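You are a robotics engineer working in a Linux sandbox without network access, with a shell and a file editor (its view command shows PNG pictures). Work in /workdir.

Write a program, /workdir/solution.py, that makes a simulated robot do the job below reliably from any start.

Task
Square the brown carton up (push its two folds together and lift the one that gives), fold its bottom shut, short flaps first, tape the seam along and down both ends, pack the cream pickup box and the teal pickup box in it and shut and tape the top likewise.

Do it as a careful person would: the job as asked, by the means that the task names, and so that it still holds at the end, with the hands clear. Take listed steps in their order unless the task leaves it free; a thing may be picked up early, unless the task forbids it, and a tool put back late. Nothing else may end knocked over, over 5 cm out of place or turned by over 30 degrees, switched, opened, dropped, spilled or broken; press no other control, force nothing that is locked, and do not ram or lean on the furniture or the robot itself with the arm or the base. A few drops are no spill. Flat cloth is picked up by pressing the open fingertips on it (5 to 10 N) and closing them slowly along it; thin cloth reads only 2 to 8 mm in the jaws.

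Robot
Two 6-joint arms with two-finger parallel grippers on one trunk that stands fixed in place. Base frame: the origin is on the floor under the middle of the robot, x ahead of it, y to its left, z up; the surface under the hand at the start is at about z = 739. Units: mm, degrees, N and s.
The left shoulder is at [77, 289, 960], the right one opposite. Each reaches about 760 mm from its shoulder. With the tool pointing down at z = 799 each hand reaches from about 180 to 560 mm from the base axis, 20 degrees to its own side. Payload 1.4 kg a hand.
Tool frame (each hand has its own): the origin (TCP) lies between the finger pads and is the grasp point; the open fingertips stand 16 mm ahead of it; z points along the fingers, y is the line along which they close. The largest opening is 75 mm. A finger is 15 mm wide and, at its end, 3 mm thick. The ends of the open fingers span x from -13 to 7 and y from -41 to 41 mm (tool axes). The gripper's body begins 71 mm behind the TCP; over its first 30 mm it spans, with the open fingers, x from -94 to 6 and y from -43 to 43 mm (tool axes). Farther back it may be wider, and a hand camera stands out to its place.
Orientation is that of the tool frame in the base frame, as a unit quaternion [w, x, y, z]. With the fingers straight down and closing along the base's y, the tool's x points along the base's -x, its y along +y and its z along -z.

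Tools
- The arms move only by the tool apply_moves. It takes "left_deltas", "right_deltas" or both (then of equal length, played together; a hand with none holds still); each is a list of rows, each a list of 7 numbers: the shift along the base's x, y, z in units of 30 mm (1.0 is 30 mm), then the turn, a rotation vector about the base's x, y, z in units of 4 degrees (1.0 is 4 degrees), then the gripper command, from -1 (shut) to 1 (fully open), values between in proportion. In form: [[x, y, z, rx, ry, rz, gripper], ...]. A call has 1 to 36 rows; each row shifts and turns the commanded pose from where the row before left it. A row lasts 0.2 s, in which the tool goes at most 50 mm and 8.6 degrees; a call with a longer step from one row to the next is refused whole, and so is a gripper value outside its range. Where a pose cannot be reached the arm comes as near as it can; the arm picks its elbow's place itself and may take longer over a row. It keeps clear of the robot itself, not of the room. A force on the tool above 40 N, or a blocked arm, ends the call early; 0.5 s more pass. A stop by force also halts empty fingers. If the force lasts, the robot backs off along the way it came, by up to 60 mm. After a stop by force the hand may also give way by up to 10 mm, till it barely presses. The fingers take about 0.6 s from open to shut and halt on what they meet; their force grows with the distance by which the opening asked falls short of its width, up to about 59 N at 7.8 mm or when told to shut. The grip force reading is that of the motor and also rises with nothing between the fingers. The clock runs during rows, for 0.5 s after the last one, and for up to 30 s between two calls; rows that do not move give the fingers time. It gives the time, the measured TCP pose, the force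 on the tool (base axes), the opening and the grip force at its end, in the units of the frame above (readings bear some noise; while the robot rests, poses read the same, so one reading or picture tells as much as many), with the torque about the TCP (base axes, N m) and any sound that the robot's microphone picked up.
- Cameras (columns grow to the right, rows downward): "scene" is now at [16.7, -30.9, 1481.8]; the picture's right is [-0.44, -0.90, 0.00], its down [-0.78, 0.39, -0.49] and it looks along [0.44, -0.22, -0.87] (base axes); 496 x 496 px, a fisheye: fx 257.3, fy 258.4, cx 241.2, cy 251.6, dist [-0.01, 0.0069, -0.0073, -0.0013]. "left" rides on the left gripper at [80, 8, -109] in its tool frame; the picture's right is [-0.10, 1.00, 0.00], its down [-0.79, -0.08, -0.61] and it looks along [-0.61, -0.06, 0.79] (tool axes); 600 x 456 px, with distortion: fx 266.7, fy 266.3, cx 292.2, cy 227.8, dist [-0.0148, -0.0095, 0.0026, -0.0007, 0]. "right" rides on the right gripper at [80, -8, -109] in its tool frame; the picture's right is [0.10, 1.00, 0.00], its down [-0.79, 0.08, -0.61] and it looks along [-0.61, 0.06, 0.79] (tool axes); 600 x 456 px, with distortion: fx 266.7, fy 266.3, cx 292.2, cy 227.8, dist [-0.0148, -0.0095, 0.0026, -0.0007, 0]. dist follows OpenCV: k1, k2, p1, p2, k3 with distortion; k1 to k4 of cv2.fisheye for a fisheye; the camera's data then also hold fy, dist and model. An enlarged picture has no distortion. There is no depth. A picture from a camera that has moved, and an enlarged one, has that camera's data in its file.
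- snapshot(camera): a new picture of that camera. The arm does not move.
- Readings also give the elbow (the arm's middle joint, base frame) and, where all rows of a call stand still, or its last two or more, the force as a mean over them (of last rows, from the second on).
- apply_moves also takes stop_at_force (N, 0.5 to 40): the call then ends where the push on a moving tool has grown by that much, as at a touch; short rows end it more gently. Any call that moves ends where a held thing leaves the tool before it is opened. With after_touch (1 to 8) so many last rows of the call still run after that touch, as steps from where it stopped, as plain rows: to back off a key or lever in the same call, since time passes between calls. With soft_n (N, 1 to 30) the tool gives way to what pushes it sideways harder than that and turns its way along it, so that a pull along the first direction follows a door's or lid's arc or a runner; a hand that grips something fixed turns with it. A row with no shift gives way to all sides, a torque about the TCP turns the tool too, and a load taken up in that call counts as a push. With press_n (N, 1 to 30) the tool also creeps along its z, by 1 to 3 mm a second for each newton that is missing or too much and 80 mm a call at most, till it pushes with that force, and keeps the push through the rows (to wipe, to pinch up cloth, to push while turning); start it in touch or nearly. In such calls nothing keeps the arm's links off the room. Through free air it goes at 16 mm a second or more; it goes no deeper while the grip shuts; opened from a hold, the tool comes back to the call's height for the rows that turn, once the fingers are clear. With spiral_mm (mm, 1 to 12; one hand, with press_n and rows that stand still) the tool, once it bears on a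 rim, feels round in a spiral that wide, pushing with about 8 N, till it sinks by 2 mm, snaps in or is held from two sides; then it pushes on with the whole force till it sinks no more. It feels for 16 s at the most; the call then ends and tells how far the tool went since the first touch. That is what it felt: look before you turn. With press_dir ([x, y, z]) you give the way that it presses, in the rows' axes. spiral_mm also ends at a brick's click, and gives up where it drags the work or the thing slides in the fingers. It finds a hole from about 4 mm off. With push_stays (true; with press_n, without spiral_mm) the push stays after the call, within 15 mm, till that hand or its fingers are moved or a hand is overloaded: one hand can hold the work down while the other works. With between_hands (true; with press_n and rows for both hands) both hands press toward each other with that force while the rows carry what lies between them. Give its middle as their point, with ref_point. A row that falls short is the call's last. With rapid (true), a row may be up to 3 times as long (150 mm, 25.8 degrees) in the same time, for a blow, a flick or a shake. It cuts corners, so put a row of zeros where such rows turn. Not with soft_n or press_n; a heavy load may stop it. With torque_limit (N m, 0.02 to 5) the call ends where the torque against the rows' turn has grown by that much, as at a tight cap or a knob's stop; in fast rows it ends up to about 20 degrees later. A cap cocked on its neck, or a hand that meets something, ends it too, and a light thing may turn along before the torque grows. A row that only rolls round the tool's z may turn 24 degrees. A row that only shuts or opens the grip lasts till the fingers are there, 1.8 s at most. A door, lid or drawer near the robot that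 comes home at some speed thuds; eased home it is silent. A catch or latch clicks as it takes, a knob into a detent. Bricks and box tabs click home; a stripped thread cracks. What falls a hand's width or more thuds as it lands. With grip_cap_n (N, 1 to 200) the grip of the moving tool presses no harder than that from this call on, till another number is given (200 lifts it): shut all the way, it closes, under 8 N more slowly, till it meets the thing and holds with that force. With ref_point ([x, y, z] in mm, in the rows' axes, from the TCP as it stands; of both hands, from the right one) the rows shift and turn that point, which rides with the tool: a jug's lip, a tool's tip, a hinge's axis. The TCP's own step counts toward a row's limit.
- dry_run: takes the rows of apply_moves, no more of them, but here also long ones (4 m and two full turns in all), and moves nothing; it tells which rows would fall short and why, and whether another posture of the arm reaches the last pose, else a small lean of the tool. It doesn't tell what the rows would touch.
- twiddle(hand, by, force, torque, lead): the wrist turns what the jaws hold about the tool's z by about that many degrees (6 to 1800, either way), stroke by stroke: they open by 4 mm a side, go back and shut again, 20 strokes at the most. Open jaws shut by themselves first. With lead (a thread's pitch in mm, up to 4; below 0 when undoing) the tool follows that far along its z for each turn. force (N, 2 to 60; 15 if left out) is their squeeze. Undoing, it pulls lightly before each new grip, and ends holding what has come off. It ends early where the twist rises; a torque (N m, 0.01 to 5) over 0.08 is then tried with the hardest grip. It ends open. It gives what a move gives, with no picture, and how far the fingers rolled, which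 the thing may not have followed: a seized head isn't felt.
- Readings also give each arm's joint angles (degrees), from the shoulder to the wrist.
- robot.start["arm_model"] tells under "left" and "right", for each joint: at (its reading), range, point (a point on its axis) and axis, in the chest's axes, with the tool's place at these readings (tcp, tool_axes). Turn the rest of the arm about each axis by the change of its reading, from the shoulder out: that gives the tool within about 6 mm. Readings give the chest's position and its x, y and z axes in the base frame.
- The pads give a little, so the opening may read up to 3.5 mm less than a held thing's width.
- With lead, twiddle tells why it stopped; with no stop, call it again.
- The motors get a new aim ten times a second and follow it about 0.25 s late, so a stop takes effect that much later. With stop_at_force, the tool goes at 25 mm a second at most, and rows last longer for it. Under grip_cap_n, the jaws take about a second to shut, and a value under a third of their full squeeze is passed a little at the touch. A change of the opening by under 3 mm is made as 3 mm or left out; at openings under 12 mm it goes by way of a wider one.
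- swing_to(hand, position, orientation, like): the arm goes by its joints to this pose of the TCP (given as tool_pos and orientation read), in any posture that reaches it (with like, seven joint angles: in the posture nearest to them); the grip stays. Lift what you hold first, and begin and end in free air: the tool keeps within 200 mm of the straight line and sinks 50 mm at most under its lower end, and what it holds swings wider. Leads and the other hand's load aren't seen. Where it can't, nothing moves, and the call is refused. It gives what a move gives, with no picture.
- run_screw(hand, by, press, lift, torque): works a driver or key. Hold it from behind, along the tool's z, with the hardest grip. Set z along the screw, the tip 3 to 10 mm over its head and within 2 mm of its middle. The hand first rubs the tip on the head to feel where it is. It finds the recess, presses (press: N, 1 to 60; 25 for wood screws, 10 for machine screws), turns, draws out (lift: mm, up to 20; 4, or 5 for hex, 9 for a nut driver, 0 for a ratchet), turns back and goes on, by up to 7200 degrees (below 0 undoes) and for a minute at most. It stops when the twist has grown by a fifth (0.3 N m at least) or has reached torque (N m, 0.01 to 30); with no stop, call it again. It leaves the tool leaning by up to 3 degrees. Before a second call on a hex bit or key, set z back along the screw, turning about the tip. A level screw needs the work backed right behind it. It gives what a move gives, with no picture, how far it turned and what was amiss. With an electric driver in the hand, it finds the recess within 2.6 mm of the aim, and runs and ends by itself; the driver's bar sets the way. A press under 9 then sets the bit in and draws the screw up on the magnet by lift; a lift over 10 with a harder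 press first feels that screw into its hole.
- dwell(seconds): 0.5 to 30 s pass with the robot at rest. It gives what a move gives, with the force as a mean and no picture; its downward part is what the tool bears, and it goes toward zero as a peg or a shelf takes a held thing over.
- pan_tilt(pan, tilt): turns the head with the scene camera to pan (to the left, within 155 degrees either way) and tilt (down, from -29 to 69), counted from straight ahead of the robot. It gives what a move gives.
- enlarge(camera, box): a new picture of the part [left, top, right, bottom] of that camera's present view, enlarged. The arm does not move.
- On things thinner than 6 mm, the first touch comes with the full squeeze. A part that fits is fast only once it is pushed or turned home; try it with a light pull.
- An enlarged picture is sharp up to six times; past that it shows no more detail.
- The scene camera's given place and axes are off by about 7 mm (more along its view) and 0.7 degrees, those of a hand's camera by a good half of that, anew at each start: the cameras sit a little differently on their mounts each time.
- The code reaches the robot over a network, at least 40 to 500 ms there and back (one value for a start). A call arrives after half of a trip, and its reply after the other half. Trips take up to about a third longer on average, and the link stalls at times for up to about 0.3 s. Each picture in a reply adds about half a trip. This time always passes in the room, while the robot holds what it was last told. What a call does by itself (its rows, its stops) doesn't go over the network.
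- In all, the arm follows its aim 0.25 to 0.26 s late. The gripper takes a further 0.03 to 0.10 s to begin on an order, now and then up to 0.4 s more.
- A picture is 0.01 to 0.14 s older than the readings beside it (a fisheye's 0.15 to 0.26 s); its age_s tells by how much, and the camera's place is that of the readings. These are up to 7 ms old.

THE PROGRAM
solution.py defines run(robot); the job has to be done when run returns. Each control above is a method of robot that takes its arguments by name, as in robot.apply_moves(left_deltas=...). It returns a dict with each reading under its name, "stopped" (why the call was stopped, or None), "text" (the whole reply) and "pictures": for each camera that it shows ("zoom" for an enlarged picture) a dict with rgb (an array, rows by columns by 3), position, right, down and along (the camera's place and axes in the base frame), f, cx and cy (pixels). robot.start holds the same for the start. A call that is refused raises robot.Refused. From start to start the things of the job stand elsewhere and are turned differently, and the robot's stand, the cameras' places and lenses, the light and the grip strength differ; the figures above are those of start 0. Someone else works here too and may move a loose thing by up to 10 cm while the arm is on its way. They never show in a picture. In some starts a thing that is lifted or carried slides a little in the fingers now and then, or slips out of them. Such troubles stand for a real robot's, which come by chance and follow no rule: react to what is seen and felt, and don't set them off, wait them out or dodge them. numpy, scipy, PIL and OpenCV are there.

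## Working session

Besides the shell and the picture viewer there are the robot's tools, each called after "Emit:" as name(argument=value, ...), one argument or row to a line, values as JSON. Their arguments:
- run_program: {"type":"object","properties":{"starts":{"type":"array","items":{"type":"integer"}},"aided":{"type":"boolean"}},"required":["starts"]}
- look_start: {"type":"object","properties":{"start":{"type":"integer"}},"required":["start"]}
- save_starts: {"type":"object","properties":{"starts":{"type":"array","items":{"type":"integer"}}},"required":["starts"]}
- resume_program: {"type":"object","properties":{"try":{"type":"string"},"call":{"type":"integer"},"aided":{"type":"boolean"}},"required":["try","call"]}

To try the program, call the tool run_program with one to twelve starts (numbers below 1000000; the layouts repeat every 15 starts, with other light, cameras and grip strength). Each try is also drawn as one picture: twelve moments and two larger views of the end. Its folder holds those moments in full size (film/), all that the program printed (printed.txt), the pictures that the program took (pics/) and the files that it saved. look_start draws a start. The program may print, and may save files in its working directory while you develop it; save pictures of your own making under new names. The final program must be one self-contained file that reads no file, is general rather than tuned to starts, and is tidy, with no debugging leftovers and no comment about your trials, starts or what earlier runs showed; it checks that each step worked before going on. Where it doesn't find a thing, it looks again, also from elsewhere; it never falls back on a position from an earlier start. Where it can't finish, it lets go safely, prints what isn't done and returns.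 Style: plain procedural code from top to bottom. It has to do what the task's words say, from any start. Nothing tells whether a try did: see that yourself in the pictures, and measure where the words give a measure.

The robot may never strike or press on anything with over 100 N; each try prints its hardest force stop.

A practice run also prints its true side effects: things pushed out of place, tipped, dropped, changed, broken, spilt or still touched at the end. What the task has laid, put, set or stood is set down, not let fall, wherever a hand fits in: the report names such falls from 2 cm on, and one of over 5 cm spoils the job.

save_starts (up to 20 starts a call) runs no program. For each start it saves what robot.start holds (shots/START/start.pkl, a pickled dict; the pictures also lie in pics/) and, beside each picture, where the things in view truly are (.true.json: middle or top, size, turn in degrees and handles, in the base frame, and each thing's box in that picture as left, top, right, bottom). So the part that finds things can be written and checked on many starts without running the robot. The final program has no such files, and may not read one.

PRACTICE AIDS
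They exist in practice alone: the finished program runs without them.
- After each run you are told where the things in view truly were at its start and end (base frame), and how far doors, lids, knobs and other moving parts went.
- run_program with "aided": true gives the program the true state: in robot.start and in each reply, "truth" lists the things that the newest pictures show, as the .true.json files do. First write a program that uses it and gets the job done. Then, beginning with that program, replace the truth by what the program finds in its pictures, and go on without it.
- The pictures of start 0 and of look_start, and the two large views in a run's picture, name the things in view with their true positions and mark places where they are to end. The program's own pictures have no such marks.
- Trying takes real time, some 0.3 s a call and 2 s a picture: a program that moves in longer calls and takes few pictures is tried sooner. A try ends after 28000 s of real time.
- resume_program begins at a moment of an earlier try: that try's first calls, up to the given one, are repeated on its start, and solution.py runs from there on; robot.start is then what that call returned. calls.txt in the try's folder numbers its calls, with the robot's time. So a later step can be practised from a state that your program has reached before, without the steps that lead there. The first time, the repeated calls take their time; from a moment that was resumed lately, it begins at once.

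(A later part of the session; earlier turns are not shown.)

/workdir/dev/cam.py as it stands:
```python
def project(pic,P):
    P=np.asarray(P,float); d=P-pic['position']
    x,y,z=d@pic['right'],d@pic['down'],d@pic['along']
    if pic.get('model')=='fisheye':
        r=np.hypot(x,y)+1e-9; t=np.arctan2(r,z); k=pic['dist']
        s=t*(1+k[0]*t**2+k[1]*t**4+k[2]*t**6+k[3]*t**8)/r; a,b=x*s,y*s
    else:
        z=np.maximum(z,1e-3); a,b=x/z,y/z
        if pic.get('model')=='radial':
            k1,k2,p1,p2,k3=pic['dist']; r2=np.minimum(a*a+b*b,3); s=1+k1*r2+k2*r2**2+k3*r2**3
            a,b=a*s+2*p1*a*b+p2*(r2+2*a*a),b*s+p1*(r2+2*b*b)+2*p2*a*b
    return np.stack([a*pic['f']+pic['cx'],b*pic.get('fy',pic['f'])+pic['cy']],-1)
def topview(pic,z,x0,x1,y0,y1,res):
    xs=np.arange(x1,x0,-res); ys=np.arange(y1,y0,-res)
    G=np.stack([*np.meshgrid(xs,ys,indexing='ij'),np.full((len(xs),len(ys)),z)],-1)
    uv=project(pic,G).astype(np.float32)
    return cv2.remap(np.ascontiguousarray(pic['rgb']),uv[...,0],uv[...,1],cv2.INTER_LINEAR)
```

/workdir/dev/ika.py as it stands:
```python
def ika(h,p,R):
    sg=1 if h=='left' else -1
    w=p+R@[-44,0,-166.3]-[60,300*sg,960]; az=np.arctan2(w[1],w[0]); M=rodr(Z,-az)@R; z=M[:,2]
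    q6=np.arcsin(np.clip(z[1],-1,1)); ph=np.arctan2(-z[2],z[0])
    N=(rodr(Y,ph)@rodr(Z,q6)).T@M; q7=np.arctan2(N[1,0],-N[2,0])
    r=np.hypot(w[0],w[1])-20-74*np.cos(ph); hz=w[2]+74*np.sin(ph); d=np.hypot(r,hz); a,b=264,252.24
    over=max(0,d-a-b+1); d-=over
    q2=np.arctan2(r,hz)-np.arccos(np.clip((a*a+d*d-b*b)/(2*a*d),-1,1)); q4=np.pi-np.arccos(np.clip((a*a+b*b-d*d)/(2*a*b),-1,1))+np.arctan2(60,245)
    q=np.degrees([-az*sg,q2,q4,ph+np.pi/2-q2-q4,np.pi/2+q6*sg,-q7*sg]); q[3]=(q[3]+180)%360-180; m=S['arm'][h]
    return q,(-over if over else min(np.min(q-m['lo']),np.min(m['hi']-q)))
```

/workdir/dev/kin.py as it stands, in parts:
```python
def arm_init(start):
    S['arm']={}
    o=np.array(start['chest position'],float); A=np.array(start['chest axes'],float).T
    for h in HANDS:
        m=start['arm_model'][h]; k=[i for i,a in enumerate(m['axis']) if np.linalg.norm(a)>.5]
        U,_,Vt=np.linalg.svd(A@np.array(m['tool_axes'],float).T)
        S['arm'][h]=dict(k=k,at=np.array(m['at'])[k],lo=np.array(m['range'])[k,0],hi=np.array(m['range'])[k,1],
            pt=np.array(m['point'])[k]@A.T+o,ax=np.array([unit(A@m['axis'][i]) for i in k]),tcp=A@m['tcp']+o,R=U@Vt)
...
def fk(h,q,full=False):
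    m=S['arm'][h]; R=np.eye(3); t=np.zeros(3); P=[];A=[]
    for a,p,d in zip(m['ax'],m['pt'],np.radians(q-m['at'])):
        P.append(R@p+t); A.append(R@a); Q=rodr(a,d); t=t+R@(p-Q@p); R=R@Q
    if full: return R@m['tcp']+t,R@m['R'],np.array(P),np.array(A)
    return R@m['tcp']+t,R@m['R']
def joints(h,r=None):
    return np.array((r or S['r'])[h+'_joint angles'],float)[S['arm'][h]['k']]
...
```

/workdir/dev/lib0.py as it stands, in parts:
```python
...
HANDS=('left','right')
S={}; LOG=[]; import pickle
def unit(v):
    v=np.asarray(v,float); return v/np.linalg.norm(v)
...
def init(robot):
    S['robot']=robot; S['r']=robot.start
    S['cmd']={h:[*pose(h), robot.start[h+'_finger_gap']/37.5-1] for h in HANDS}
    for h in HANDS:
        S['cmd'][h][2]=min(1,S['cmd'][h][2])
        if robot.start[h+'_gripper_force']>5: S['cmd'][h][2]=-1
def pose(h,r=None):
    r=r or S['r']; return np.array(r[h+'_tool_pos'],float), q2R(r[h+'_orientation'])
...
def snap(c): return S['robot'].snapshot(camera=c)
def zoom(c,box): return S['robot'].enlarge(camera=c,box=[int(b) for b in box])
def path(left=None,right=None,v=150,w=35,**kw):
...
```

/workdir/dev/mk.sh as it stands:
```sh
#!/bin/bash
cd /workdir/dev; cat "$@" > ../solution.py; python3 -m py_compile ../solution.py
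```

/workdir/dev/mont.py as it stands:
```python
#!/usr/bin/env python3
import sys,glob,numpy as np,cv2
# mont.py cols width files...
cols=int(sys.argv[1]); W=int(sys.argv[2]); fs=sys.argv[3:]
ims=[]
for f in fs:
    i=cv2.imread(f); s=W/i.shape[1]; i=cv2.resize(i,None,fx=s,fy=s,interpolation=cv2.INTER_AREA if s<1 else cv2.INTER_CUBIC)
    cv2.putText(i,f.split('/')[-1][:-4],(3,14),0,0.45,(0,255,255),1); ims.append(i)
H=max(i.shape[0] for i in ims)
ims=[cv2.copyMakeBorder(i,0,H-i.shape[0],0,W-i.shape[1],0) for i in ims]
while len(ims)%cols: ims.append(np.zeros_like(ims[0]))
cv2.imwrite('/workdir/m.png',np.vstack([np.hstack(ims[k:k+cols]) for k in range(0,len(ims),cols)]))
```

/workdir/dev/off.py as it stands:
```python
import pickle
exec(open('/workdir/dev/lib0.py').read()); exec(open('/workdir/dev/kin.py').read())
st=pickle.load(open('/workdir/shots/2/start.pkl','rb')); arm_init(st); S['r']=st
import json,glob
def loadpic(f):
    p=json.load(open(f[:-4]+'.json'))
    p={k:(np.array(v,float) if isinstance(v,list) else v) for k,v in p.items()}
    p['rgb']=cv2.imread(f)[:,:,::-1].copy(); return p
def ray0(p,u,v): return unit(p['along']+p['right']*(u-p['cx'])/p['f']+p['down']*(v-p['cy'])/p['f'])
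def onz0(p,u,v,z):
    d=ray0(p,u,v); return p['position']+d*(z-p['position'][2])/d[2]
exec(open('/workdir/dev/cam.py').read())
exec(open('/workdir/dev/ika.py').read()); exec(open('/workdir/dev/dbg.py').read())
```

View /workdir/m.png

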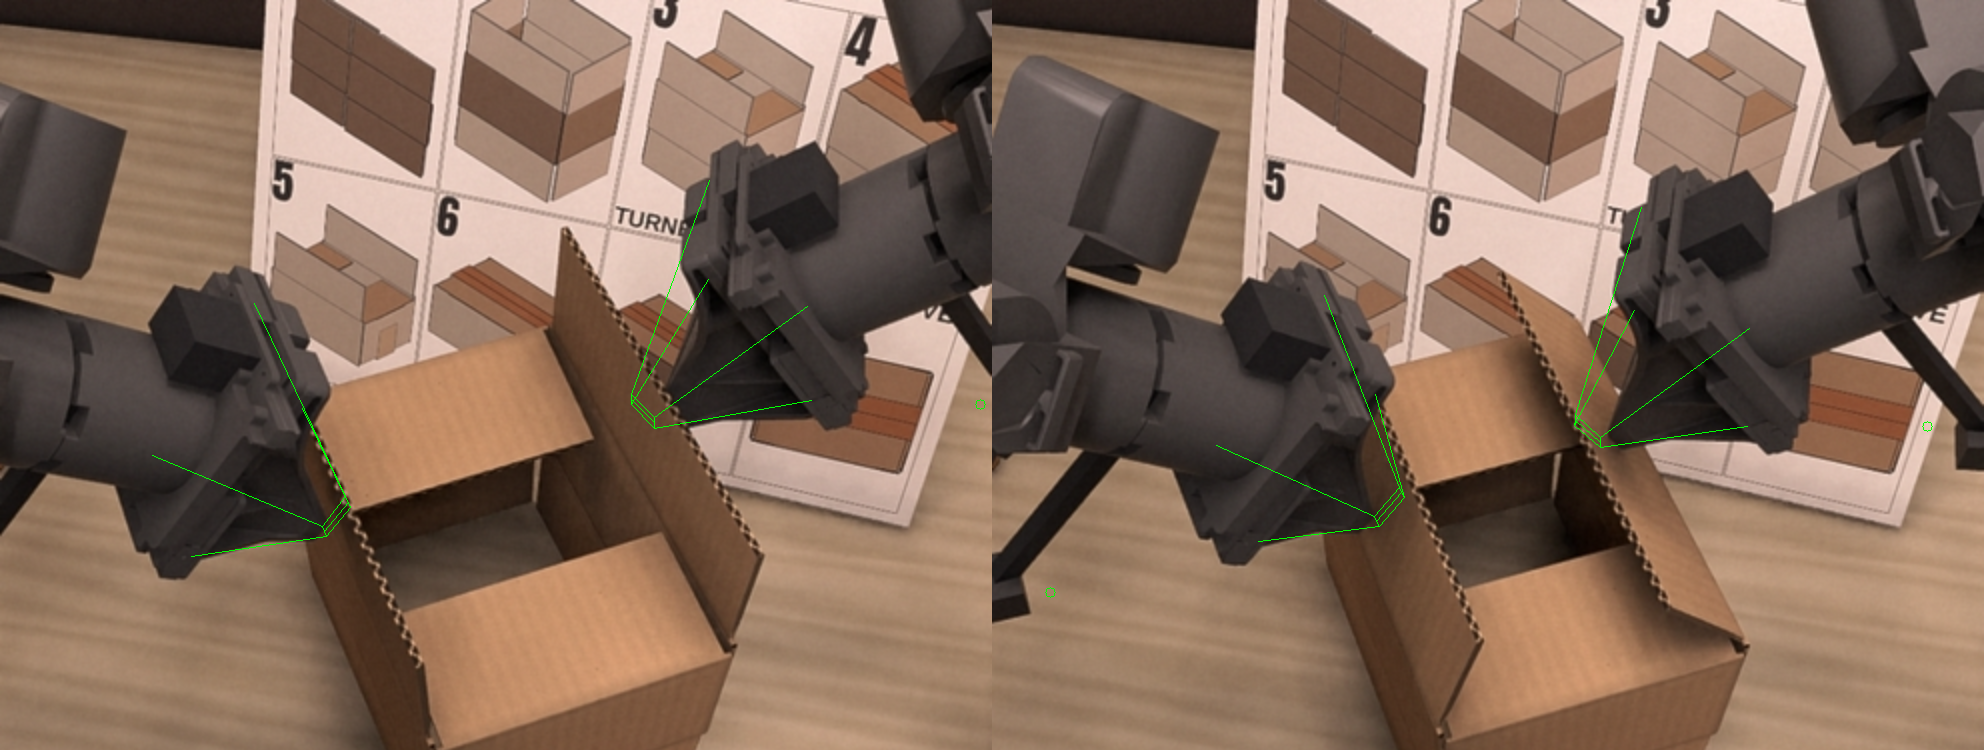

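```bash
cd /workdir/dev; python3 - <<'E'
import json,glob
for i in range(15):
    T=json.load(open(glob.glob('/workdir/shots/%d/pics/*scene*.true.json'%i)[0]))['things']; N={t['name']:t for t in T}
    print(i,[(k[-9:],N[k].get('size')) for k in N if k in('brown carton inside','brown carton back bottom flap','cream pickup box','teal pickup box','red tape gun')])
print(T[0]); 
E
python3 mont.py 5 300 ../shots/{0..14}/pics/*scene.png; python3 -c "
import cv2,os;print(cv2.__version__,os.cpu_count()); cv2.SIFT_create()"
```

```text
0 [('ickup box', [96.0, 52.0, 36.0]), ('on inside', [188.0, 128.0]), ('ickup box', [96.0, 52.0, 36.0]), ('ttom flap', None)]
1 [('ickup box', [97.0, 52.0, 34.0]), ('on inside', [188.0, 128.0]), ('ickup box', [97.0, 52.0, 34.0]), (' tape gun', [307.0, 125.0, 58.0]), ('ttom flap', None)]
2 [('ickup box', [99.0, 54.0, 36.0]), ('on inside', [188.0, 128.0]), ('ickup box', [99.0, 54.0, 36.0]), (' tape gun', [307.0, 125.0, 58.0])]
3 [('ickup box', [95.0, 51.0, 34.0]), ('on inside', [188.0, 128.0]), ('ickup box', [95.0, 51.0, 34.0]), ('ttom flap', None), (' tape gun', [307.0, 125.0, 58.0])]
4 [('ickup box', [98.0, 53.0, 34.0]), ('on inside', [188.0, 128.0]), ('ickup box', [98.0, 53.0, 34.0]), ('ttom flap', None), (' tape gun', [307.0, 125.0, 58.0])]
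5 [('ickup box', [94.0, 51.0, 34.0]), ('on inside', [188.0, 128.0]), ('ickup box', [94.0, 51.0, 34.0]), (' tape gun', [307.0, 125.0, 58.0])]
6 [('ickup box', [99.0, 54.0, 34.0]), ('on inside', [188.0, 128.0]), ('ickup box', [99.0, 54.0, 34.0]), ('ttom flap', None)]
7 [('ickup box', [96.0, 52.0, 34.0]), ('on inside', [188.0, 128.0]), ('ickup box', [96.0, 52.0, 34.0]), ('ttom flap', None), (' tape gun', [307.0, 125.0, 58.0])]
8 [('ickup box', [96.0, 52.0, 35.0]), ('on inside', [188.0, 128.0]), ('ickup box', [96.0, 52.0, 35.0]), ('ttom flap', None), (' tape gun', [307.0, 125.0, 58.0])]
9 [('ickup box', [93.0, 50.0, 33.0]), ('on inside', [188.0, 128.0]), ('ickup box', [93.0, 50.0, 33.0]), ('ttom flap', None), (' tape gun', [307.0, 125.0, 58.0])]
10 [('ickup box', [98.0, 53.0, 34.0]), ('on inside', [188.0, 128.0]), ('ickup box', [98.0, 53.0, 34.0]), (' tape gun', [307.0, 125.0, 58.0])]
11 [('ickup box', [98.0, 53.0, 34.0]), ('on inside', [188.0, 128.0]), ('ickup box', [98.0, 53.0, 34.0]), ('ttom flap', None), (' tape gun', [307.0, 125.0, 58.0])]
12 [('ickup box', [94.0, 51.0, 34.0]), ('on inside', [188.0, 128.0]), ('ickup box', [94.0, 51.0, 34.0]), ('ttom flap', None), (' tape gun', [307.0, 125.0, 58.0])]
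13 [('ickup box', [100.0, 54.0, 36.0]), ('on inside', [188.0, 128.0]), ('ickup box', [100.0, 54.0, 36.0]), (' tape gun', [307.0, 125.0, 58.0]), ('ttom flap', None)]
14 [('ickup box', [97.0, 52.0, 34.0]), ('on inside', [188.0, 128.0]), ('ickup box', [97.0, 52.0, 34.0]), ('ttom flap', None), (' tape gun', [307.0, 125.0, 58.0])]
{'name': 'cream pickup box', 'centre': [401.0, -122.0, 747.0], 'size': [97.0, 52.0, 34.0], 'yaw': 26.0, 'tilt': 0, 'foot_top_z': [730.0, 764.0], 'box': [236, 216, 267, 250]}
4.12.0 2
```

View /workdir/m.png

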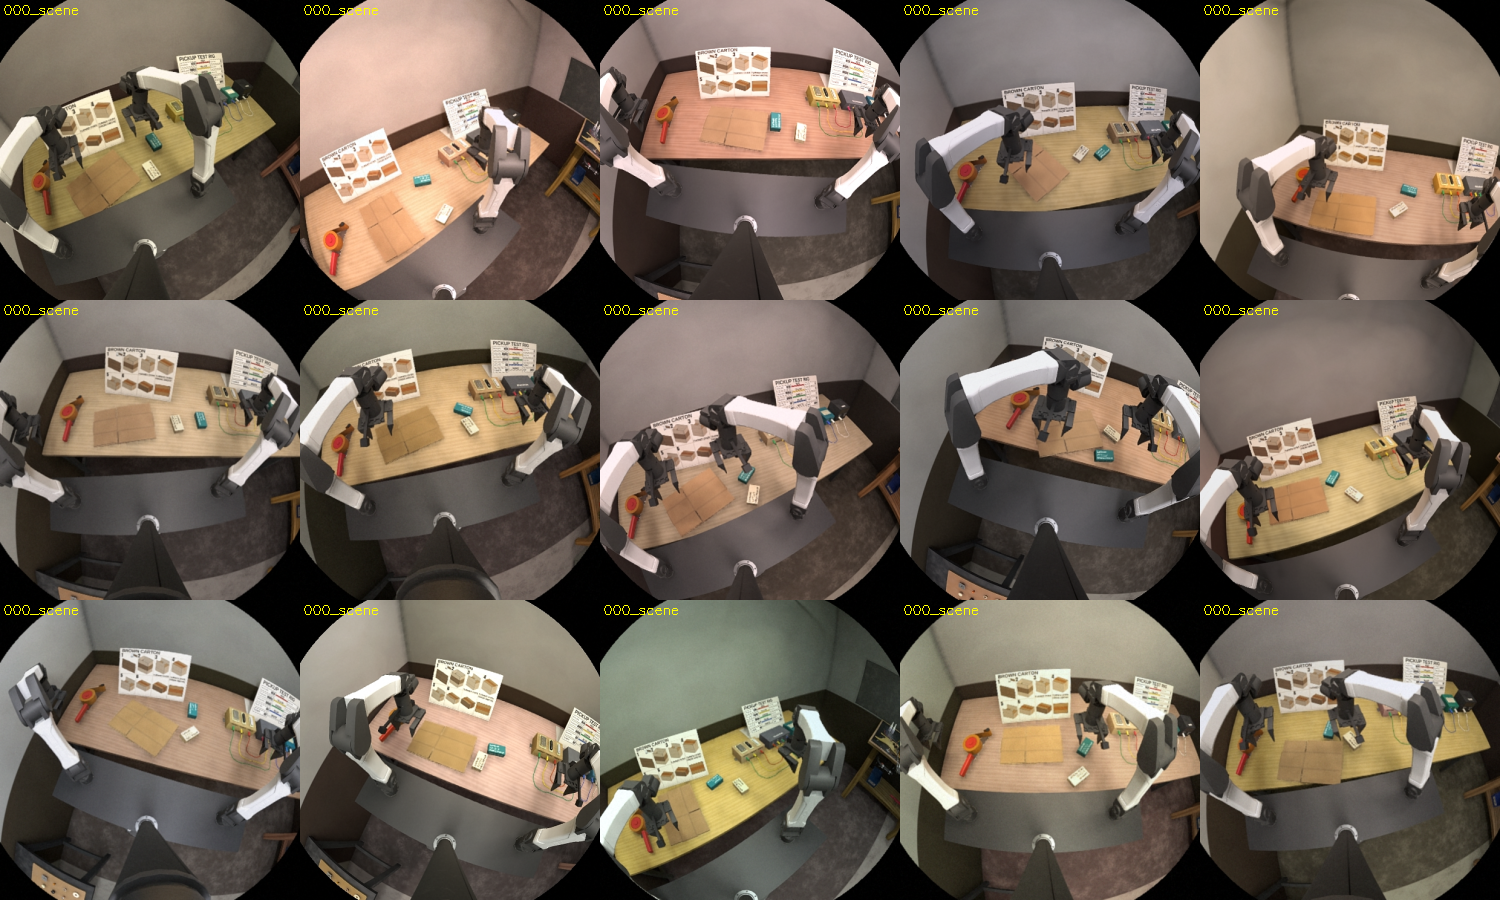

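```bash
cd /workdir/dev
cat > gen.py <<'E'
exec(open('off.py').read())
rng=np.random.default_rng(1); Q=[]
while len(Q)<22:
    q=rng.uniform([-10,0,40,-60,35,-110],[60,70,130,85,145,110]); p,R,P,A=fk('left',q,True)
    cam=p+R@[80,8,-109]; d=R@[-.61,-.06,.79]
    if not(820<p[2]<1000 and cam[2]>870 and 250<p[0]<450 and 100<p[1]<300 and cam[1]>70 and 210<cam[0]<470 and P[3:,1].min()>90 and P[3:,0].max()<470 and P[3:,2].min()>950 and d[2]<-.4): continue
    t=cam+d*(740-cam[2])/d[2]
    if not(380<t[0]<650 and -150<t[1]<200): continue
    Q.append(q)
Q=np.array(Q); o=[int(np.argmin(abs(Q[:,5])))]
while len(o)<len(Q): o.append(min((i for i in range(len(Q)) if i not in o),key=lambda i:abs(Q[i]-Q[o[-1]]).max()))
open('e9.py','w').write('Q=np.array(%s)\n'%Q[o].round().tolist()+'''
def run(robot):
    init(robot); arm_init(robot.start); robot.pan_tilt(pan=0,tilt=62); D=[]
    def keep(r):
        D.append(r)
    def jm(q):
        path(**{h:[(*fk(h,joints(h)+(q-joints(h))*s),-1) for s in np.linspace(0,1,6)[1:]] for h in HANDS},v=200,w=42)
    jm(np.array([-30,10,80,70,90,0.])); robot.dwell(seconds=.5)
    keep(snap('scene')); keep(zoom('scene',[100,100,300,300])); keep(zoom('scene',[220,100,420,300]))
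    for q in Q:
        jm(q); robot.dwell(seconds=.5)
        keep(zoom('scene',[110,90,390,370])); keep(snap('left')); keep(snap('right'))
    pickle.dump((robot.start,D),open('cal.pkl','wb'))
''')
E
python3 gen.py; ./mk.sh lib0.py kin.py cam.py dbg.py e9.py; head -c 900 e9.py
```

```text
Q=np.array([[6.0, 19.0, 95.0, 65.0, 74.0, 5.0], [11.0, 11.0, 113.0, 50.0, 65.0, 13.0], [29.0, 24.0, 90.0, 68.0, 80.0, 11.0], [18.0, 28.0, 103.0, 59.0, 47.0, -15.0], [21.0, 26.0, 104.0, 50.0, 62.0, -22.0], [18.0, 35.0, 96.0, 58.0, 79.0, -37.0], [8.0, 26.0, 107.0, 45.0, 73.0, -57.0], [15.0, 22.0, 79.0, 80.0, 107.0, -70.0], [20.0, 15.0, 93.0, 58.0, 115.0, -64.0], [20.0, 20.0, 106.0, 50.0, 99.0, -93.0], [14.0, 13.0, 109.0, 42.0, 77.0, -101.0], [15.0, 14.0, 126.0, 17.0, 66.0, -105.0], [35.0, 1.0, 119.0, 27.0, 123.0, -62.0], [13.0, 12.0, 129.0, 27.0, 58.0, 7.0], [13.0, 7.0, 129.0, 26.0, 84.0, 19.0], [6.0, 15.0, 101.0, 51.0, 66.0, 50.0], [9.0, 24.0, 108.0, 52.0, 62.0, 54.0], [14.0, 32.0, 101.0, 58.0, 77.0, 46.0], [8.0, 27.0, 103.0, 48.0, 52.0, 78.0], [7.0, 16.0, 112.0, 41.0, 42.0, 69.0], [8.0, 19.0, 111.0, 21.0, 47.0, 73.0], [-0.0, 5.0, 129.0, 15.0, 44.0, 67.0]])

def run(robot):
    init(robot
```

Emit:
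run_program(
  starts=[7,2,13],
  aided=true,
)

```text
start 7: the program ran to its end; ended at 76 s after 116 calls; force stops 0; side effects: none; picture: runs/036_start7/film.png
truly, at the start (base frame, mm): cream pickup box middle [253.0, -195.0, 755.0], turned -36.0 degrees; brown carton inside top [299.0, 141.0, 811.0], turned -77.0 degrees; teal pickup box middle [374.0, -220.0, 755.0], turned -57.0 degrees; brown carton left wall middle [331.0, 179.0, 746.0], turned to 2.0 degrees (shut 90.0, open 0.0); brown carton left bottom flap middle [255.0, 162.0, 746.0], turned to 0.0 degrees (shut 90.0, open 0.0); brown carton front bottom flap middle [258.0, 132.0, 740.0], turned to 0.0 degrees (shut 90.0, open 0.0); brown carton left top flap middle [406.0, 197.0, 746.0], turned to 0.0 degrees (shut 90.0, open 0.0); brown carton front top flap middle [417.0, 168.0, 740.0], turned to 0.0 degrees (shut 90.0, open 0.0); brown carton back wall middle [369.0, 14.0, 748.0], turned to 178.0 degrees (shut 90.0, open 0.0); brown carton back bottom flap middle [290.0, -5.0, 748.0], turned to 0.0 degrees (shut 90.0, open 0.0); brown carton back top flap middle [449.0, 32.0, 748.0], turned to 0.0 degrees (shut 90.0, open 0.0); carton leaflet middle [648.0, -24.0, 871.0], turned -101.0 degrees; red tape gun middle [413.0, 458.0, 767.0], turned -29.0 degrees; green jack plug middle [481.0, -459.0, 780.0], turned -93.0 degrees
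truly, at the end (base frame, mm): cream pickup box middle [253.0, -195.0, 755.0], turned -36.0 degrees; brown carton inside top [299.0, 141.0, 811.0], turned -77.0 degrees; teal pickup box middle [374.0, -220.0, 755.0], turned -57.0 degrees; brown carton left top flap middle [406.0, 197.0, 746.0], turned to 0.0 degrees (shut 90.0, open 0.0); brown carton front top flap middle [417.0, 168.0, 740.0], turned to 0.0 degrees (shut 90.0, open 0.0); brown carton left wall middle [331.0, 179.0, 746.0], turned to 2.0 degrees (shut 90.0, open 0.0); brown carton back top flap middle [449.0, 32.0, 748.0], turned to 0.0 degrees (shut 90.0, open 0.0); brown carton back wall middle [369.0, 14.0, 748.0], turned to 178.0 degrees (shut 90.0, open 0.0); brown carton left bottom flap middle [255.0, 162.0, 746.0], turned to 0.0 degrees (shut 90.0, open 0.0); brown carton front bottom flap middle [258.0, 132.0, 740.0], turned to 0.0 degrees (shut 90.0, open 0.0); brown carton right wall middle [376.0, -16.0, 742.0], turned to 2.0 degrees (shut 90.0, open 0.0); brown carton right bottom flap middle [301.0, -33.0, 742.0], turned to -0.0 degrees (shut 90.0, open 0.0); brown carton right top flap middle [452.0, 2.0, 742.0], turned to -0.0 degrees (shut 90.0, open 0.0); brown carton back bottom flap middle [290.0, -5.0, 748.0], turned to 0.0 degrees (shut 90.0, open 0.0); carton leaflet middle [648.0, -24.0, 871.0], turned -101.0 degrees; red tape gun middle [413.0, 458.0, 767.0], turned -29.0 degrees
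truly, parts that move: brown carton left wall turns from 90 (shut) to 0 (open) degrees: 2 at the start, 2 to 2 on the way, 2 at the end; brown carton left bottom flap turns from 90 (shut) to 0 (open) degrees: 0 at the start, 0 to 0 on the way, 0 at the end; brown carton front bottom flap turns from 90 (shut) to 0 (open) degrees: 0 at the start, 0 to 0 on the way, 0 at the end; brown carton left top flap turns from 90 (shut) to 0 (open) degrees: 0 at the start, 0 to 0 on the way, 0 at the end; brown carton front top flap turns from 90 (shut) to 0 (open) degrees: 0 at the start, 0 to 0 on the way, 0 at the end; brown carton back wall turns from 90 (shut) to 0 (open) degrees: 178 at the start, 178 to 178 on the way, 178 at the end; brown carton back bottom flap turns from 90 (shut) to 0 (open) degrees: 0 at the start, 0 to 0 on the way, 0 at the end; brown carton back top flap turns from 90 (shut) to 0 (open) degrees: 0 at the start, 0 to 0 on the way, 0 at the end

start 2: the program ran to its end; ended at 77 s after 116 calls; force stops 0; side effects: none; picture: runs/036_start2/film.png
truly, at the start (base frame, mm): brown carton middle [443.0, 168.0, 743.0], turned -96.0 degrees; cream pickup box middle [421.0, -252.0, 760.0], turned -9.0 degrees; brown carton inside top [404.0, 172.0, 815.0], turned -96.0 degrees; teal pickup box middle [476.0, -116.0, 760.0], turned 0.0 degrees; red jack plug middle [631.0, -499.0, 784.0], turned -85.0 degrees; yellow jack plug middle [626.0, -439.0, 784.0], turned -85.0 degrees; red tape gun middle [449.0, 524.0, 771.0], turned 9.0 degrees; green jack plug middle [621.0, -380.0, 784.0], turned -85.0 degrees; brown carton left bottom flap middle [369.0, 206.0, 750.0], turned to 0.0 degrees (shut 90.0, open 0.0); brown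 carton front bottom flap middle [362.0, 176.0, 743.0], turned to 0.0 degrees (shut 90.0, open 0.0); brown carton left wall middle [446.0, 198.0, 750.0], turned to 2.0 degrees (shut 90.0, open 0.0)
truly, at the end (base frame, mm): brown carton middle [443.0, 168.0, 743.0], turned -96.0 degrees; cream pickup box middle [421.0, -252.0, 760.0], turned -9.0 degrees; brown carton inside top [404.0, 172.0, 815.0], turned -96.0 degrees; teal pickup box middle [476.0, -116.0, 760.0], turned 0.0 degrees; brown carton left bottom flap middle [369.0, 206.0, 750.0], turned to 0.0 degrees (shut 90.0, open 0.0); brown carton front bottom flap middle [362.0, 176.0, 743.0], turned to 0.0 degrees (shut 90.0, open 0.0); brown carton left wall middle [446.0, 198.0, 750.0], turned to 2.0 degrees (shut 90.0, open 0.0); brown carton back bottom flap middle [348.0, 37.0, 752.0], turned to 0.0 degrees (shut 90.0, open 0.0); brown carton back wall middle [429.0, 29.0, 752.0], turned to 178.0 degrees (shut 90.0, open 0.0); brown carton left top flap middle [523.0, 191.0, 750.0], turned to 0.0 degrees (shut 90.0, open 0.0); brown carton front top flap middle [524.0, 160.0, 743.0], turned to 0.0 degrees (shut 90.0, open 0.0); brown carton right bottom flap middle [349.0, 7.0, 746.0], turned to -0.0 degrees (shut 90.0, open 0.0); brown carton right wall middle [426.0, -1.0, 746.0], turned to 2.0 degrees (shut 90.0, open 0.0); brown carton back top flap middle [510.0, 21.0, 752.0], turned to 0.0 degrees (shut 90.0, open 0.0); brown carton right top flap middle [503.0, -9.0, 746.0], turned to -0.0 degrees (shut 90.0, open 0.0); green jack plug middle [621.0, -380.0, 784.0], turned -85.0 degrees
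truly, parts that move: brown carton left bottom flap turns from 90 (shut) to 0 (open) degrees: 0 at the start, 0 to 0 on the way, 0 at the end; brown carton front bottom flap turns from 90 (shut) to 0 (open) degrees: 0 at the start, 0 to 0 on the way, 0 at the end; brown carton left wall turns from 90 (shut) to 0 (open) degrees: 2 at the start, 2 to 2 on the way, 2 at the end; brown carton left top flap turns from 90 (shut) to 0 (open) degrees: 0 at the start, 0 to 0 on the way, 0 at the end; brown carton front top flap turns from 90 (shut) to 0 (open) degrees: 0 at the start, 0 to 0 on the way, 0 at the end; brown carton back bottom flap turns from 90 (shut) to 0 (open) degrees: 0 at the start, 0 to 0 on the way, 0 at the end; brown carton back wall turns from 90 (shut) to 0 (open) degrees: 178 at the start, 178 to 178 on the way, 178 at the end; brown carton right bottom flap turns from 90 (shut) to 0 (open) degrees: -0 at the start, -0 to -0 on the way, -0 at the end

start 13: the program ran to its end; ended at 89 s after 116 calls; force stops 0; side effects: none; picture: runs/036_start13/film.png
truly, at the start (base frame, mm): brown carton middle [457.0, 133.0, 735.0], turned -88.0 degrees; cream pickup box middle [262.0, -175.0, 751.0], turned 126.0 degrees; brown carton inside top [417.0, 132.0, 807.0], turned -88.0 degrees; teal pickup box middle [430.0, -233.0, 751.0], turned -36.0 degrees; red tape gun middle [407.0, 404.0, 762.0], turned -18.0 degrees; brown carton right bottom flap middle [384.0, -39.0, 737.0], turned to -0.0 degrees (shut 90.0, open 0.0); brown carton back bottom flap middle [380.0, -9.0, 744.0], turned to 0.0 degrees (shut 90.0, open 0.0); brown carton right wall middle [462.0, -37.0, 737.0], turned to 2.0 degrees (shut 90.0,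 open 0.0); brown carton back wall middle [461.0, -7.0, 744.0], turned to 178.0 degrees (shut 90.0, open 0.0); brown carton back top flap middle [542.0, -5.0, 744.0], turned to 0.0 degrees (shut 90.0, open 0.0); green jack plug middle [517.0, -456.0, 775.0], turned -88.0 degrees; brown carton front bottom flap middle [376.0, 131.0, 735.0], turned to 0.0 degrees (shut 90.0, open 0.0); yellow jack plug middle [519.0, -516.0, 775.0], turned -88.0 degrees; brown carton left bottom flap middle [379.0, 161.0, 741.0], turned to 0.0 degrees (shut 90.0, open 0.0); brown carton left wall middle [456.0, 163.0, 741.0], turned to 2.0 degrees (shut 90.0, open 0.0); brown carton front top flap middle [538.0, 135.0, 735.0], turned to 0.0 degrees (shut 90.0, open 0.0)
truly, at the end (base frame, mm): brown carton middle [457.0, 133.0, 735.0], turned -88.0 degrees; cream pickup box middle [262.0, -175.0, 751.0], turned 126.0 degrees; brown carton inside top [417.0, 132.0, 807.0], turned -88.0 degrees; teal pickup box middle [430.0, -233.0, 751.0], turned -36.0 degrees; brown carton left bottom flap middle [379.0, 161.0, 741.0], turned to 0.0 degrees (shut 90.0, open 0.0); brown carton front bottom flap middle [376.0, 131.0, 735.0], turned to 0.0 degrees (shut 90.0, open 0.0); brown carton left wall middle [456.0, 163.0, 741.0], turned to 2.0 degrees (shut 90.0, open 0.0); brown carton right bottom flap middle [384.0, -39.0, 737.0], turned to -0.0 degrees (shut 90.0, open 0.0); brown carton back bottom flap middle [380.0, -9.0, 744.0], turned to 0.0 degrees (shut 90.0, open 0.0); brown carton right wall middle [462.0, -37.0, 737.0], turned to 2.0 degrees (shut 90.0, open 0.0); brown carton left top flap middle [534.0, 165.0, 741.0], turned to 0.0 degrees (shut 90.0, open 0.0); brown carton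 front top flap middle [538.0, 135.0, 735.0], turned to 0.0 degrees (shut 90.0, open 0.0); brown carton back wall middle [461.0, -7.0, 744.0], turned to 178.0 degrees (shut 90.0, open 0.0); brown carton back top flap middle [542.0, -5.0, 744.0], turned to 0.0 degrees (shut 90.0, open 0.0); red tape gun middle [407.0, 404.0, 762.0], turned -18.0 degrees; carton leaflet middle [722.0, 48.0, 866.0], turned -84.0 degrees
truly, parts that move: brown carton right bottom flap turns from 90 (shut) to 0 (open) degrees: -0 at the start, -0 to -0 on the way, -0 at the end; brown carton back bottom flap turns from 90 (shut) to 0 (open) degrees: 0 at the start, 0 to 0 on the way, 0 at the end; brown carton right wall turns from 90 (shut) to 0 (open) degrees: 2 at the start, 2 to 2 on the way, 2 at the end; brown carton back wall turns from 90 (shut) to 0 (open) degrees: 178 at the start, 178 to 178 on the way, 178 at the end; brown carton back top flap turns from 90 (shut) to 0 (open) degrees: 0 at the start, 0 to 0 on the way, 0 at the end; brown carton front bottom flap turns from 90 (shut) to 0 (open) degrees: 0 at the start, 0 to 0 on the way, 0 at the end; brown carton left bottom flap turns from 90 (shut) to 0 (open) degrees: 0 at the start, 0 to 0 on the way, 0 at the end; brown carton left wall turns from 90 (shut) to 0 (open) degrees: 2 at the start, 2 to 2 on the way, 2 at the end
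```

```bash
cd /workdir; ls runs/036_start13/; python3 dev/mont.py 3 450 $(ls runs/036_start13/pics/*.png | sed -n '4,9p;34,36p')
```

```text
cal.pkl
calls.txt
film
film.png
log.pkl
pics
printed.txt
solution.py
```

View /workdir/m.png

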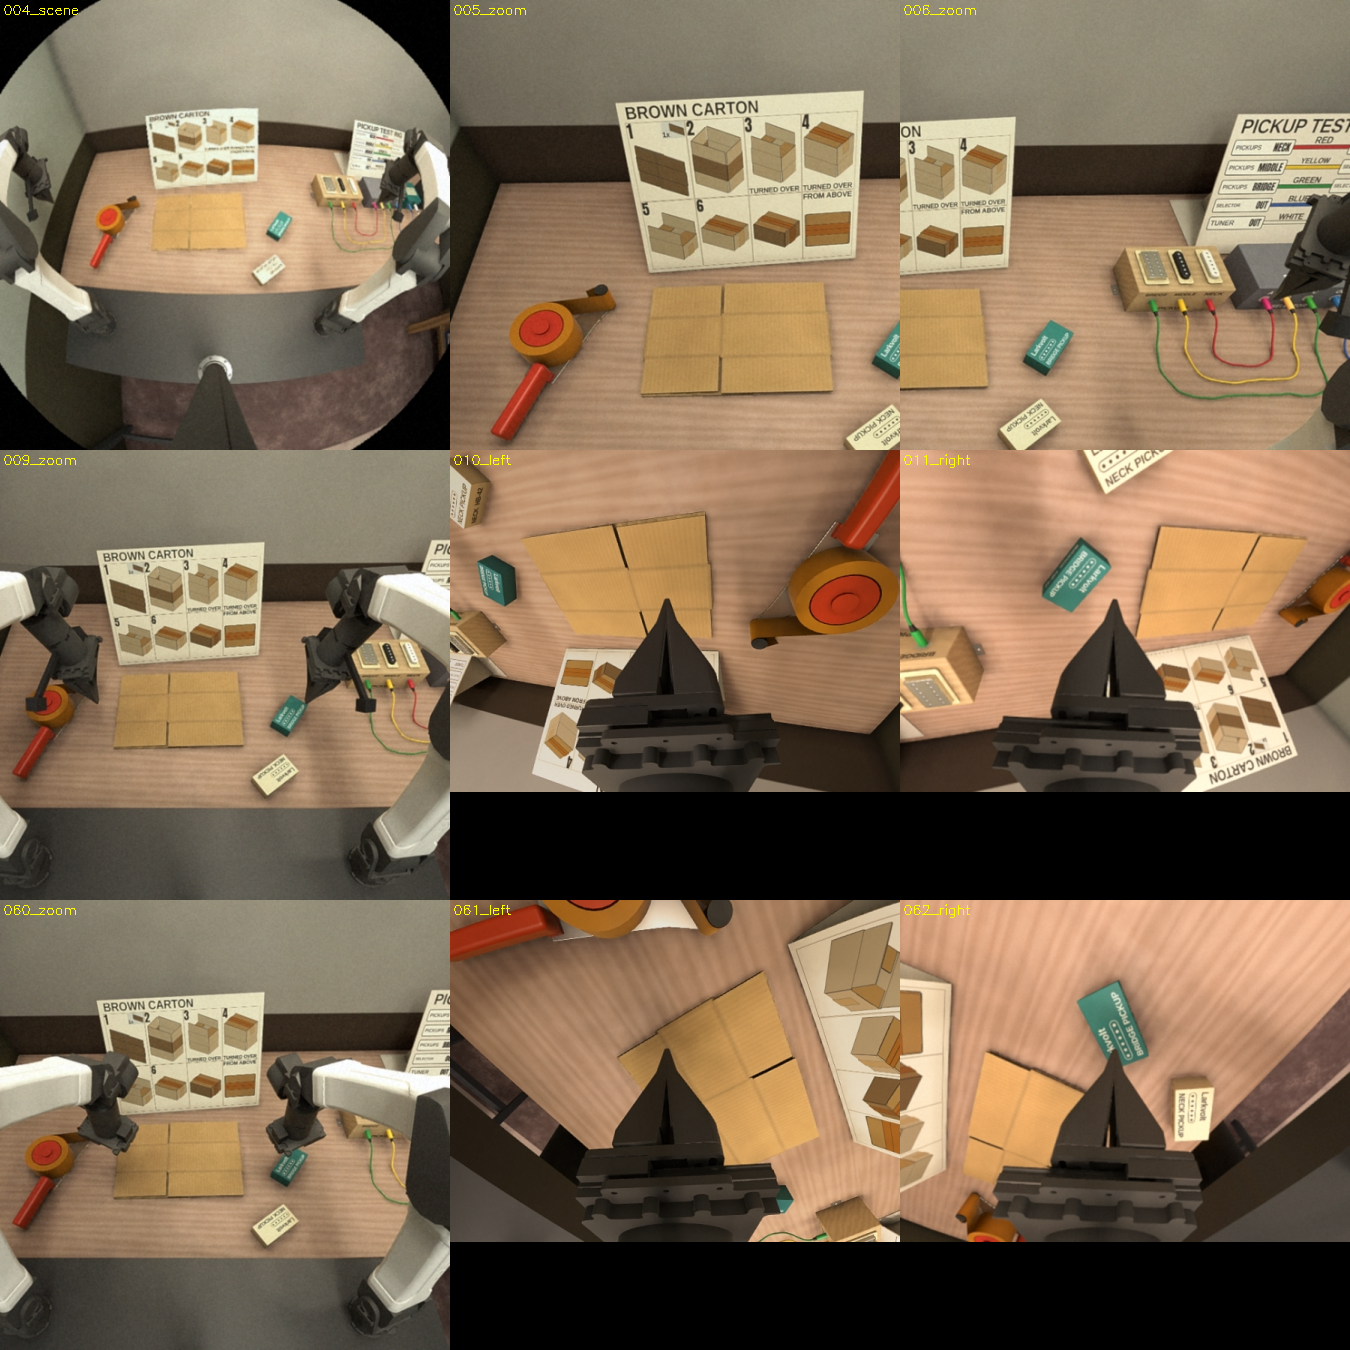

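```bash
cd /workdir/dev; cat > ba0.py <<'E'
import sys,time
exec(open('/workdir/dev/off.py').read())
from scipy.optimize import least_squares
st,D=pickle.load(open('/workdir/runs/036_start%s/cal.pkl'%sys.argv[1],'rb')); arm_init(st); S['r']=st
def getpic(r):
    k,p=next(iter(r['pictures'].items())); p={a:(np.array(b,float) if isinstance(b,(list,tuple)) else b) for a,b in p.items()}; p['cam']=k; p['r']=r; return p
P=[getpic(r) for r in D]
refs=P[1:3]; hp=[p for p in P if p['cam'] in HANDS]
PL=[(np.array([800,600,750.]),-Y,-X,1300,650),(np.array([620,350,740.])+unit([.25,0,1])*380,-Y,-unit([.25,0,1]),700,480)]
sift=cv2.SIFT_create(contrastThreshold=.02)
def feats(p,pl):
    o,a,b,w,h=pl; G=o+np.arange(w)[None,:,None]*a+np.arange(h)[:,None,None]*b; uv=project(p,G).astype(np.float32)
    g=cv2.cvtColor(np.ascontiguousarray(p['rgb']),cv2.COLOR_RGB2GRAY); m=np.full(g.shape,255,np.uint8)
    if p['cam'] in HANDS: cv2.fillPoly(m,[np.array([(290,190),(380,320),(460,330),(460,456),(120,456),(120,330),(200,320)])],0)
    im=cv2.remap(g,uv[...,0],uv[...,1],cv2.INTER_LINEAR); m=cv2.erode(cv2.remap(m,uv[...,0],uv[...,1],cv2.INTER_NEAREST),np.ones((9,9),np.uint8))
    k=list({x.pt:cv2.KeyPoint(*x.pt,x.size,0,x.response,x.octave) for x in sift.detect(im,m) if x.size<20}.values())
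    if len(k)<3: return None
    k,d=sift.compute(im,k); xy=np.array([x.pt for x in k]); W=o+xy[:,:1]*a+xy[:,1:]*b
    return W,project(p,W),d
t0=time.time(); obs=[]; pts=[]
for pl in PL:
    FR=[(j,feats(r,pl)) for j,r in enumerate(refs)]; FR=[(j,f) for j,f in FR if f]
    W=np.vstack([f[0] for j,f in FR]); d=np.vstack([f[2] for j,f in FR]); base=len(pts); pts+=list(W)
    for i,p in enumerate(hp):
        f=feats(p,pl)
        if not f: continue
        C=np.sqrt(np.maximum(0,(f[2]**2).sum(1)[:,None]+(d**2).sum(1)-2*f[2]@d.T))
        n=np.cross(W-refs[0]['position'],p['position']-refs[0]['position']); n/=np.linalg.norm(n,axis=1)[:,None]; ry=f[0]-p['position']; ry/=np.linalg.norm(ry,axis=1)[:,None]
        C[(abs(ry@n.T)>.13)|(np.linalg.norm(f[0][:,None]-W,axis=2)>170)]=1e4
        for a in range(len(C)):
            b=C[a].argmin(); o=C[a][np.linalg.norm(W-W[b],axis=1)>4].min()
            if C[a,b]<230 and C[a,b]<.75*o: obs.append((i,base+b,*f[1][a]))
obs=np.array(obs); print(len(obs),np.bincount(obs[:,0].astype(int)),time.time()-t0)
pickle.dump((st,refs,hp,np.array(pts),obs),open('/tmp/ba%s.pkl'%sys.argv[1],'wb')); print([k for k in hp[0]],[k for k in hp[0]['r']])
E
for s in 13 7 2; do python3 ba0.py $s; done
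```

```text
5289 [ 98 105  97 118 163 121  26  28  38  27  21  76  33 116  85 118 154 208  14  75  28  94  20  87 297 187  42  70  55 100 262 282  64 190  35  76  81 198 210 233 214 272 228 243] 14.79755425453186
['position', 'right', 'down', 'along', 'f', 'cx', 'cy', 'fy', 'dist', 'model', 'age_s', 'rgb', 'cam', 'r'] ['stopped', 'text', 'taken', 'truth', 'pictures']
4801 [101  92  78  84  59  85  25  16  45  29  26  80  23  97  53  61 105  95  44  66  59  88  33  64 137 131  15  59  93  77 320 191 129 230  59  91 187 271 230 167 285 178 262 181] 15.499823093414307
['position', 'right', 'down', 'along', 'f', 'cx', 'cy', 'fy', 'dist', 'model', 'age_s', 'rgb', 'cam', 'r'] ['stopped', 'text', 'taken', 'truth', 'pictures']
4357 [ 40 189  22 107 115 103  13  44  32  55  16  40  36  37  61 100  91 137  18  68  18  92  11  95 151 196  29  49  25 184 118 314  68 108  27  83 119  72 135 188 145 375 107 324] 15.02164602279663
['position', 'right', 'down', 'along', 'f', 'cx', 'cy', 'fy', 'dist', 'model', 'age_s', 'rgb', 'cam', 'r'] ['stopped', 'text', 'taken', 'truth', 'pictures']
```

```bash
cd /workdir/dev; cat > ba1.py <<'E'
import sys,time
exec(open('/workdir/dev/off.py').read())
st,refs,hp,pts,obs=pickle.load(open('/tmp/ba%s.pkl'%sys.argv[1],'rb')); arm_init(st); S['r']=st
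LG=pickle.load(open('/workdir/runs/036_start%s/log.pkl'%sys.argv[1],'rb'))[-22:]
o=refs[0]['position']; I=obs[:,0].astype(int); u,J=np.unique(obs[:,1].astype(int),return_inverse=True); ry=pts[u]-o; dep=np.linalg.norm(ry,axis=1); ry/=dep[:,None]; d0=dep.copy()
def rays(p,uv):
    xy=cv2.undistortPoints(uv[:,None],np.array([[p['f'],0,p['cx']],[0,p['fy'],p['cy']],[0,0,1]]),p['dist'])[:,0]; r=np.c_[xy,np.ones(len(xy))]; return r/np.linalg.norm(r,axis=1)[:,None]
B=np.zeros((len(I),3))
for i,p in enumerate(hp): B[I==i]=rays(p,obs[I==i,2:])
def orth(M): U,_,V=np.linalg.svd(M); return U@V
C0=np.array([p['position'] for p in hp]); R0=np.array([orth(np.c_[p['right'],p['down'],p['along']]) for p in hp]); x=np.zeros((len(hp),6))
def res(x,dep):
    v=o+ry[J]*dep[J,None]-(C0+x[:,:3])[I]; R=Rot.from_rotvec(x[:,3:]).as_matrix()@R0
    return (v/np.linalg.norm(v,axis=1)[:,None]-np.einsum('nij,nj->ni',R[I],B))*267
pr=np.tile([1/15]*3+[1/.07]*3,len(hp))**2
for sc in [20]*3+[8]*4+[3]*4+[1.5]*4+[.7]*8:
    r=res(x,dep); w=1/(1+(r**2).sum(1)/sc**2)**2/(sc/2)**2
    Jc=np.stack([(res(x+np.eye(6)[k]*1e-5,dep)-r)/1e-5 for k in range(6)],-1); Jd=(res(x,dep+1e-3)-r)/1e-3
    n=len(hp); H=np.zeros((n,6,6)); g=np.zeros((n,6)); E=np.zeros((len(dep),n,6))
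    np.add.at(H,I,np.einsum('n,nki,nkj->nij',w,Jc,Jc)); np.add.at(g,I,np.einsum('n,nki,nk->ni',w,Jc,r)); np.add.at(E,(J,I),np.einsum('n,nki,nk->ni',w,Jc,Jd))
    hd=np.bincount(J,w*(Jd**2).sum(1))+1e-5; gd=np.bincount(J,w*(Jd*r).sum(1))+1e-5*(dep-d0); E=E.reshape(len(dep),-1)
    import scipy.linalg as sl
    A=sl.block_diag(*H)+np.diag(pr)-E.T@(E/hd[:,None]); dx=-np.linalg.solve(A,g.ravel()+pr*x.ravel()-E.T@(gd/hd)); x+=dx.reshape(-1,6); dep+=np.clip(-(gd+E@dx)/hd,-50,50)
e=np.linalg.norm(r,axis=1); print('inl',(e<1.5).mean(),'med',np.median(e))
out=[]
for i,p in enumerate(hp):
    rd=LG[i//2][1]; q=joints(p['cam'],rd); out.append((p['cam'],q,pose(p['cam'],rd),C0[i],R0[i],x[i],H[i]))
    if len(sys.argv)>2 and i%2==0: print(q.round(),x[i,:3],np.degrees(x[i,3:]),(e[I==i]<1.5).sum())
pickle.dump((st,out,o),open('/tmp/bb%s.pkl'%sys.argv[1],'wb'))
E
python3 ba1.py 13 v; python3 ba1.py 7; python3 ba1.py 2
```

```text
inl 0.8171677065607865 med 0.29659617798559035
[ 6. 18. 95. 65. 74.  5.] [-9.5 14.2  3.2] [ 2.  0. -1.] 64
[ 11.  12. 112.  51.  66.  12.] [-8.7 15.1  0.3] [ 2.1 -0.1 -1. ] 65
[29. 23. 90. 68. 80. 11.] [-6.4 13.9  1.2] [ 2.  -0.5 -1.1] 120
[ 18.  28. 102.  60.  48. -15.] [-1.6 13.4  0.2] [ 2.  -0.3 -1.4] 15
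[ 21.  27. 104.  51.  62. -22.] [-5.9 17.  -1.3] [ 1.7 -0.7 -0.8] 29
[ 18.  34.  96.  58.  79. -37.] [-4.7 15.   0.1] [ 1.1 -0.7 -1.4] 13
[  8.  27. 107.  46.  74. -57.] [-4.1 16.4 -4.2] [ 0.6 -0.6 -1.4] 17
[ 15.  23.  80.  79. 106. -70.] [0.2 8.  7.3] [ 1.5  0.7 -1.1] 63
[ 20.  16.  92.  59. 115. -64.] [-0.9  8.6  9.2] [ 2.   1.2 -1.1] 118
[ 20.  19. 106.  50.  99. -92.] [2.5 8.4 7.1] [ 1.8  1.3 -1.1] 8
[  14.   14.  108.   43.   77. -101.] [-2.   8.2  5. ] [ 2.1  0.4 -1.1] 16
[  15.   14.  126.   17.   67. -104.] [-1.9 12.3  4.5] [ 2.1  0.2 -0.6] 10
[ 35.   2. 120.  27. 122. -62.] [-5.1  8.4  7.7] [ 2.8  0.5 -0.7] 208
[ 13.  12. 129.  27.  58.   7.] [-12.2  15.2   3. ] [ 2.7 -0.7 -0.7] 24
[ 13.   8. 129.  26.  83.  18.] [-11.5  13.9   0.3] [ 2.4  0.1 -1.1] 31
[  6.  14. 102.  50.  67.  50.] [-13.4   7.8  -2.1] [ 2.5 -0.  -1. ] 209
[  9.  23. 108.  52.  63.  54.] [-11.2   9.1   0.9] [ 2.3 -0.2 -1. ] 50
[ 14.  31. 102.  57.  76.  46.] [-9.5 14.3  3.6] [ 1.6  0.2 -1.4] 21
[  8.  28. 103.  48.  52.  77.] [-12.5   4.8  -1. ] [ 2.4 -0.1 -1.2] 51
[  7.  17. 112.  41.  42.  69.] [-12.2   5.   -1.3] [ 2.5 -0.2 -0.7] 174
[  8.  18. 112.  21.  46.  73.] [-11.9   6.2  -3.7] [ 2.6 -0.1  0. ] 176
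[  0.   6. 129.  15.  44.  67.] [-12.7   5.2  -3.3] [ 2.5  0.  -0.2] 190
inl 0.8566965215580088 med 0.26744986134611815
inl 0.7571723663070921 med 0.3259774315158884
```

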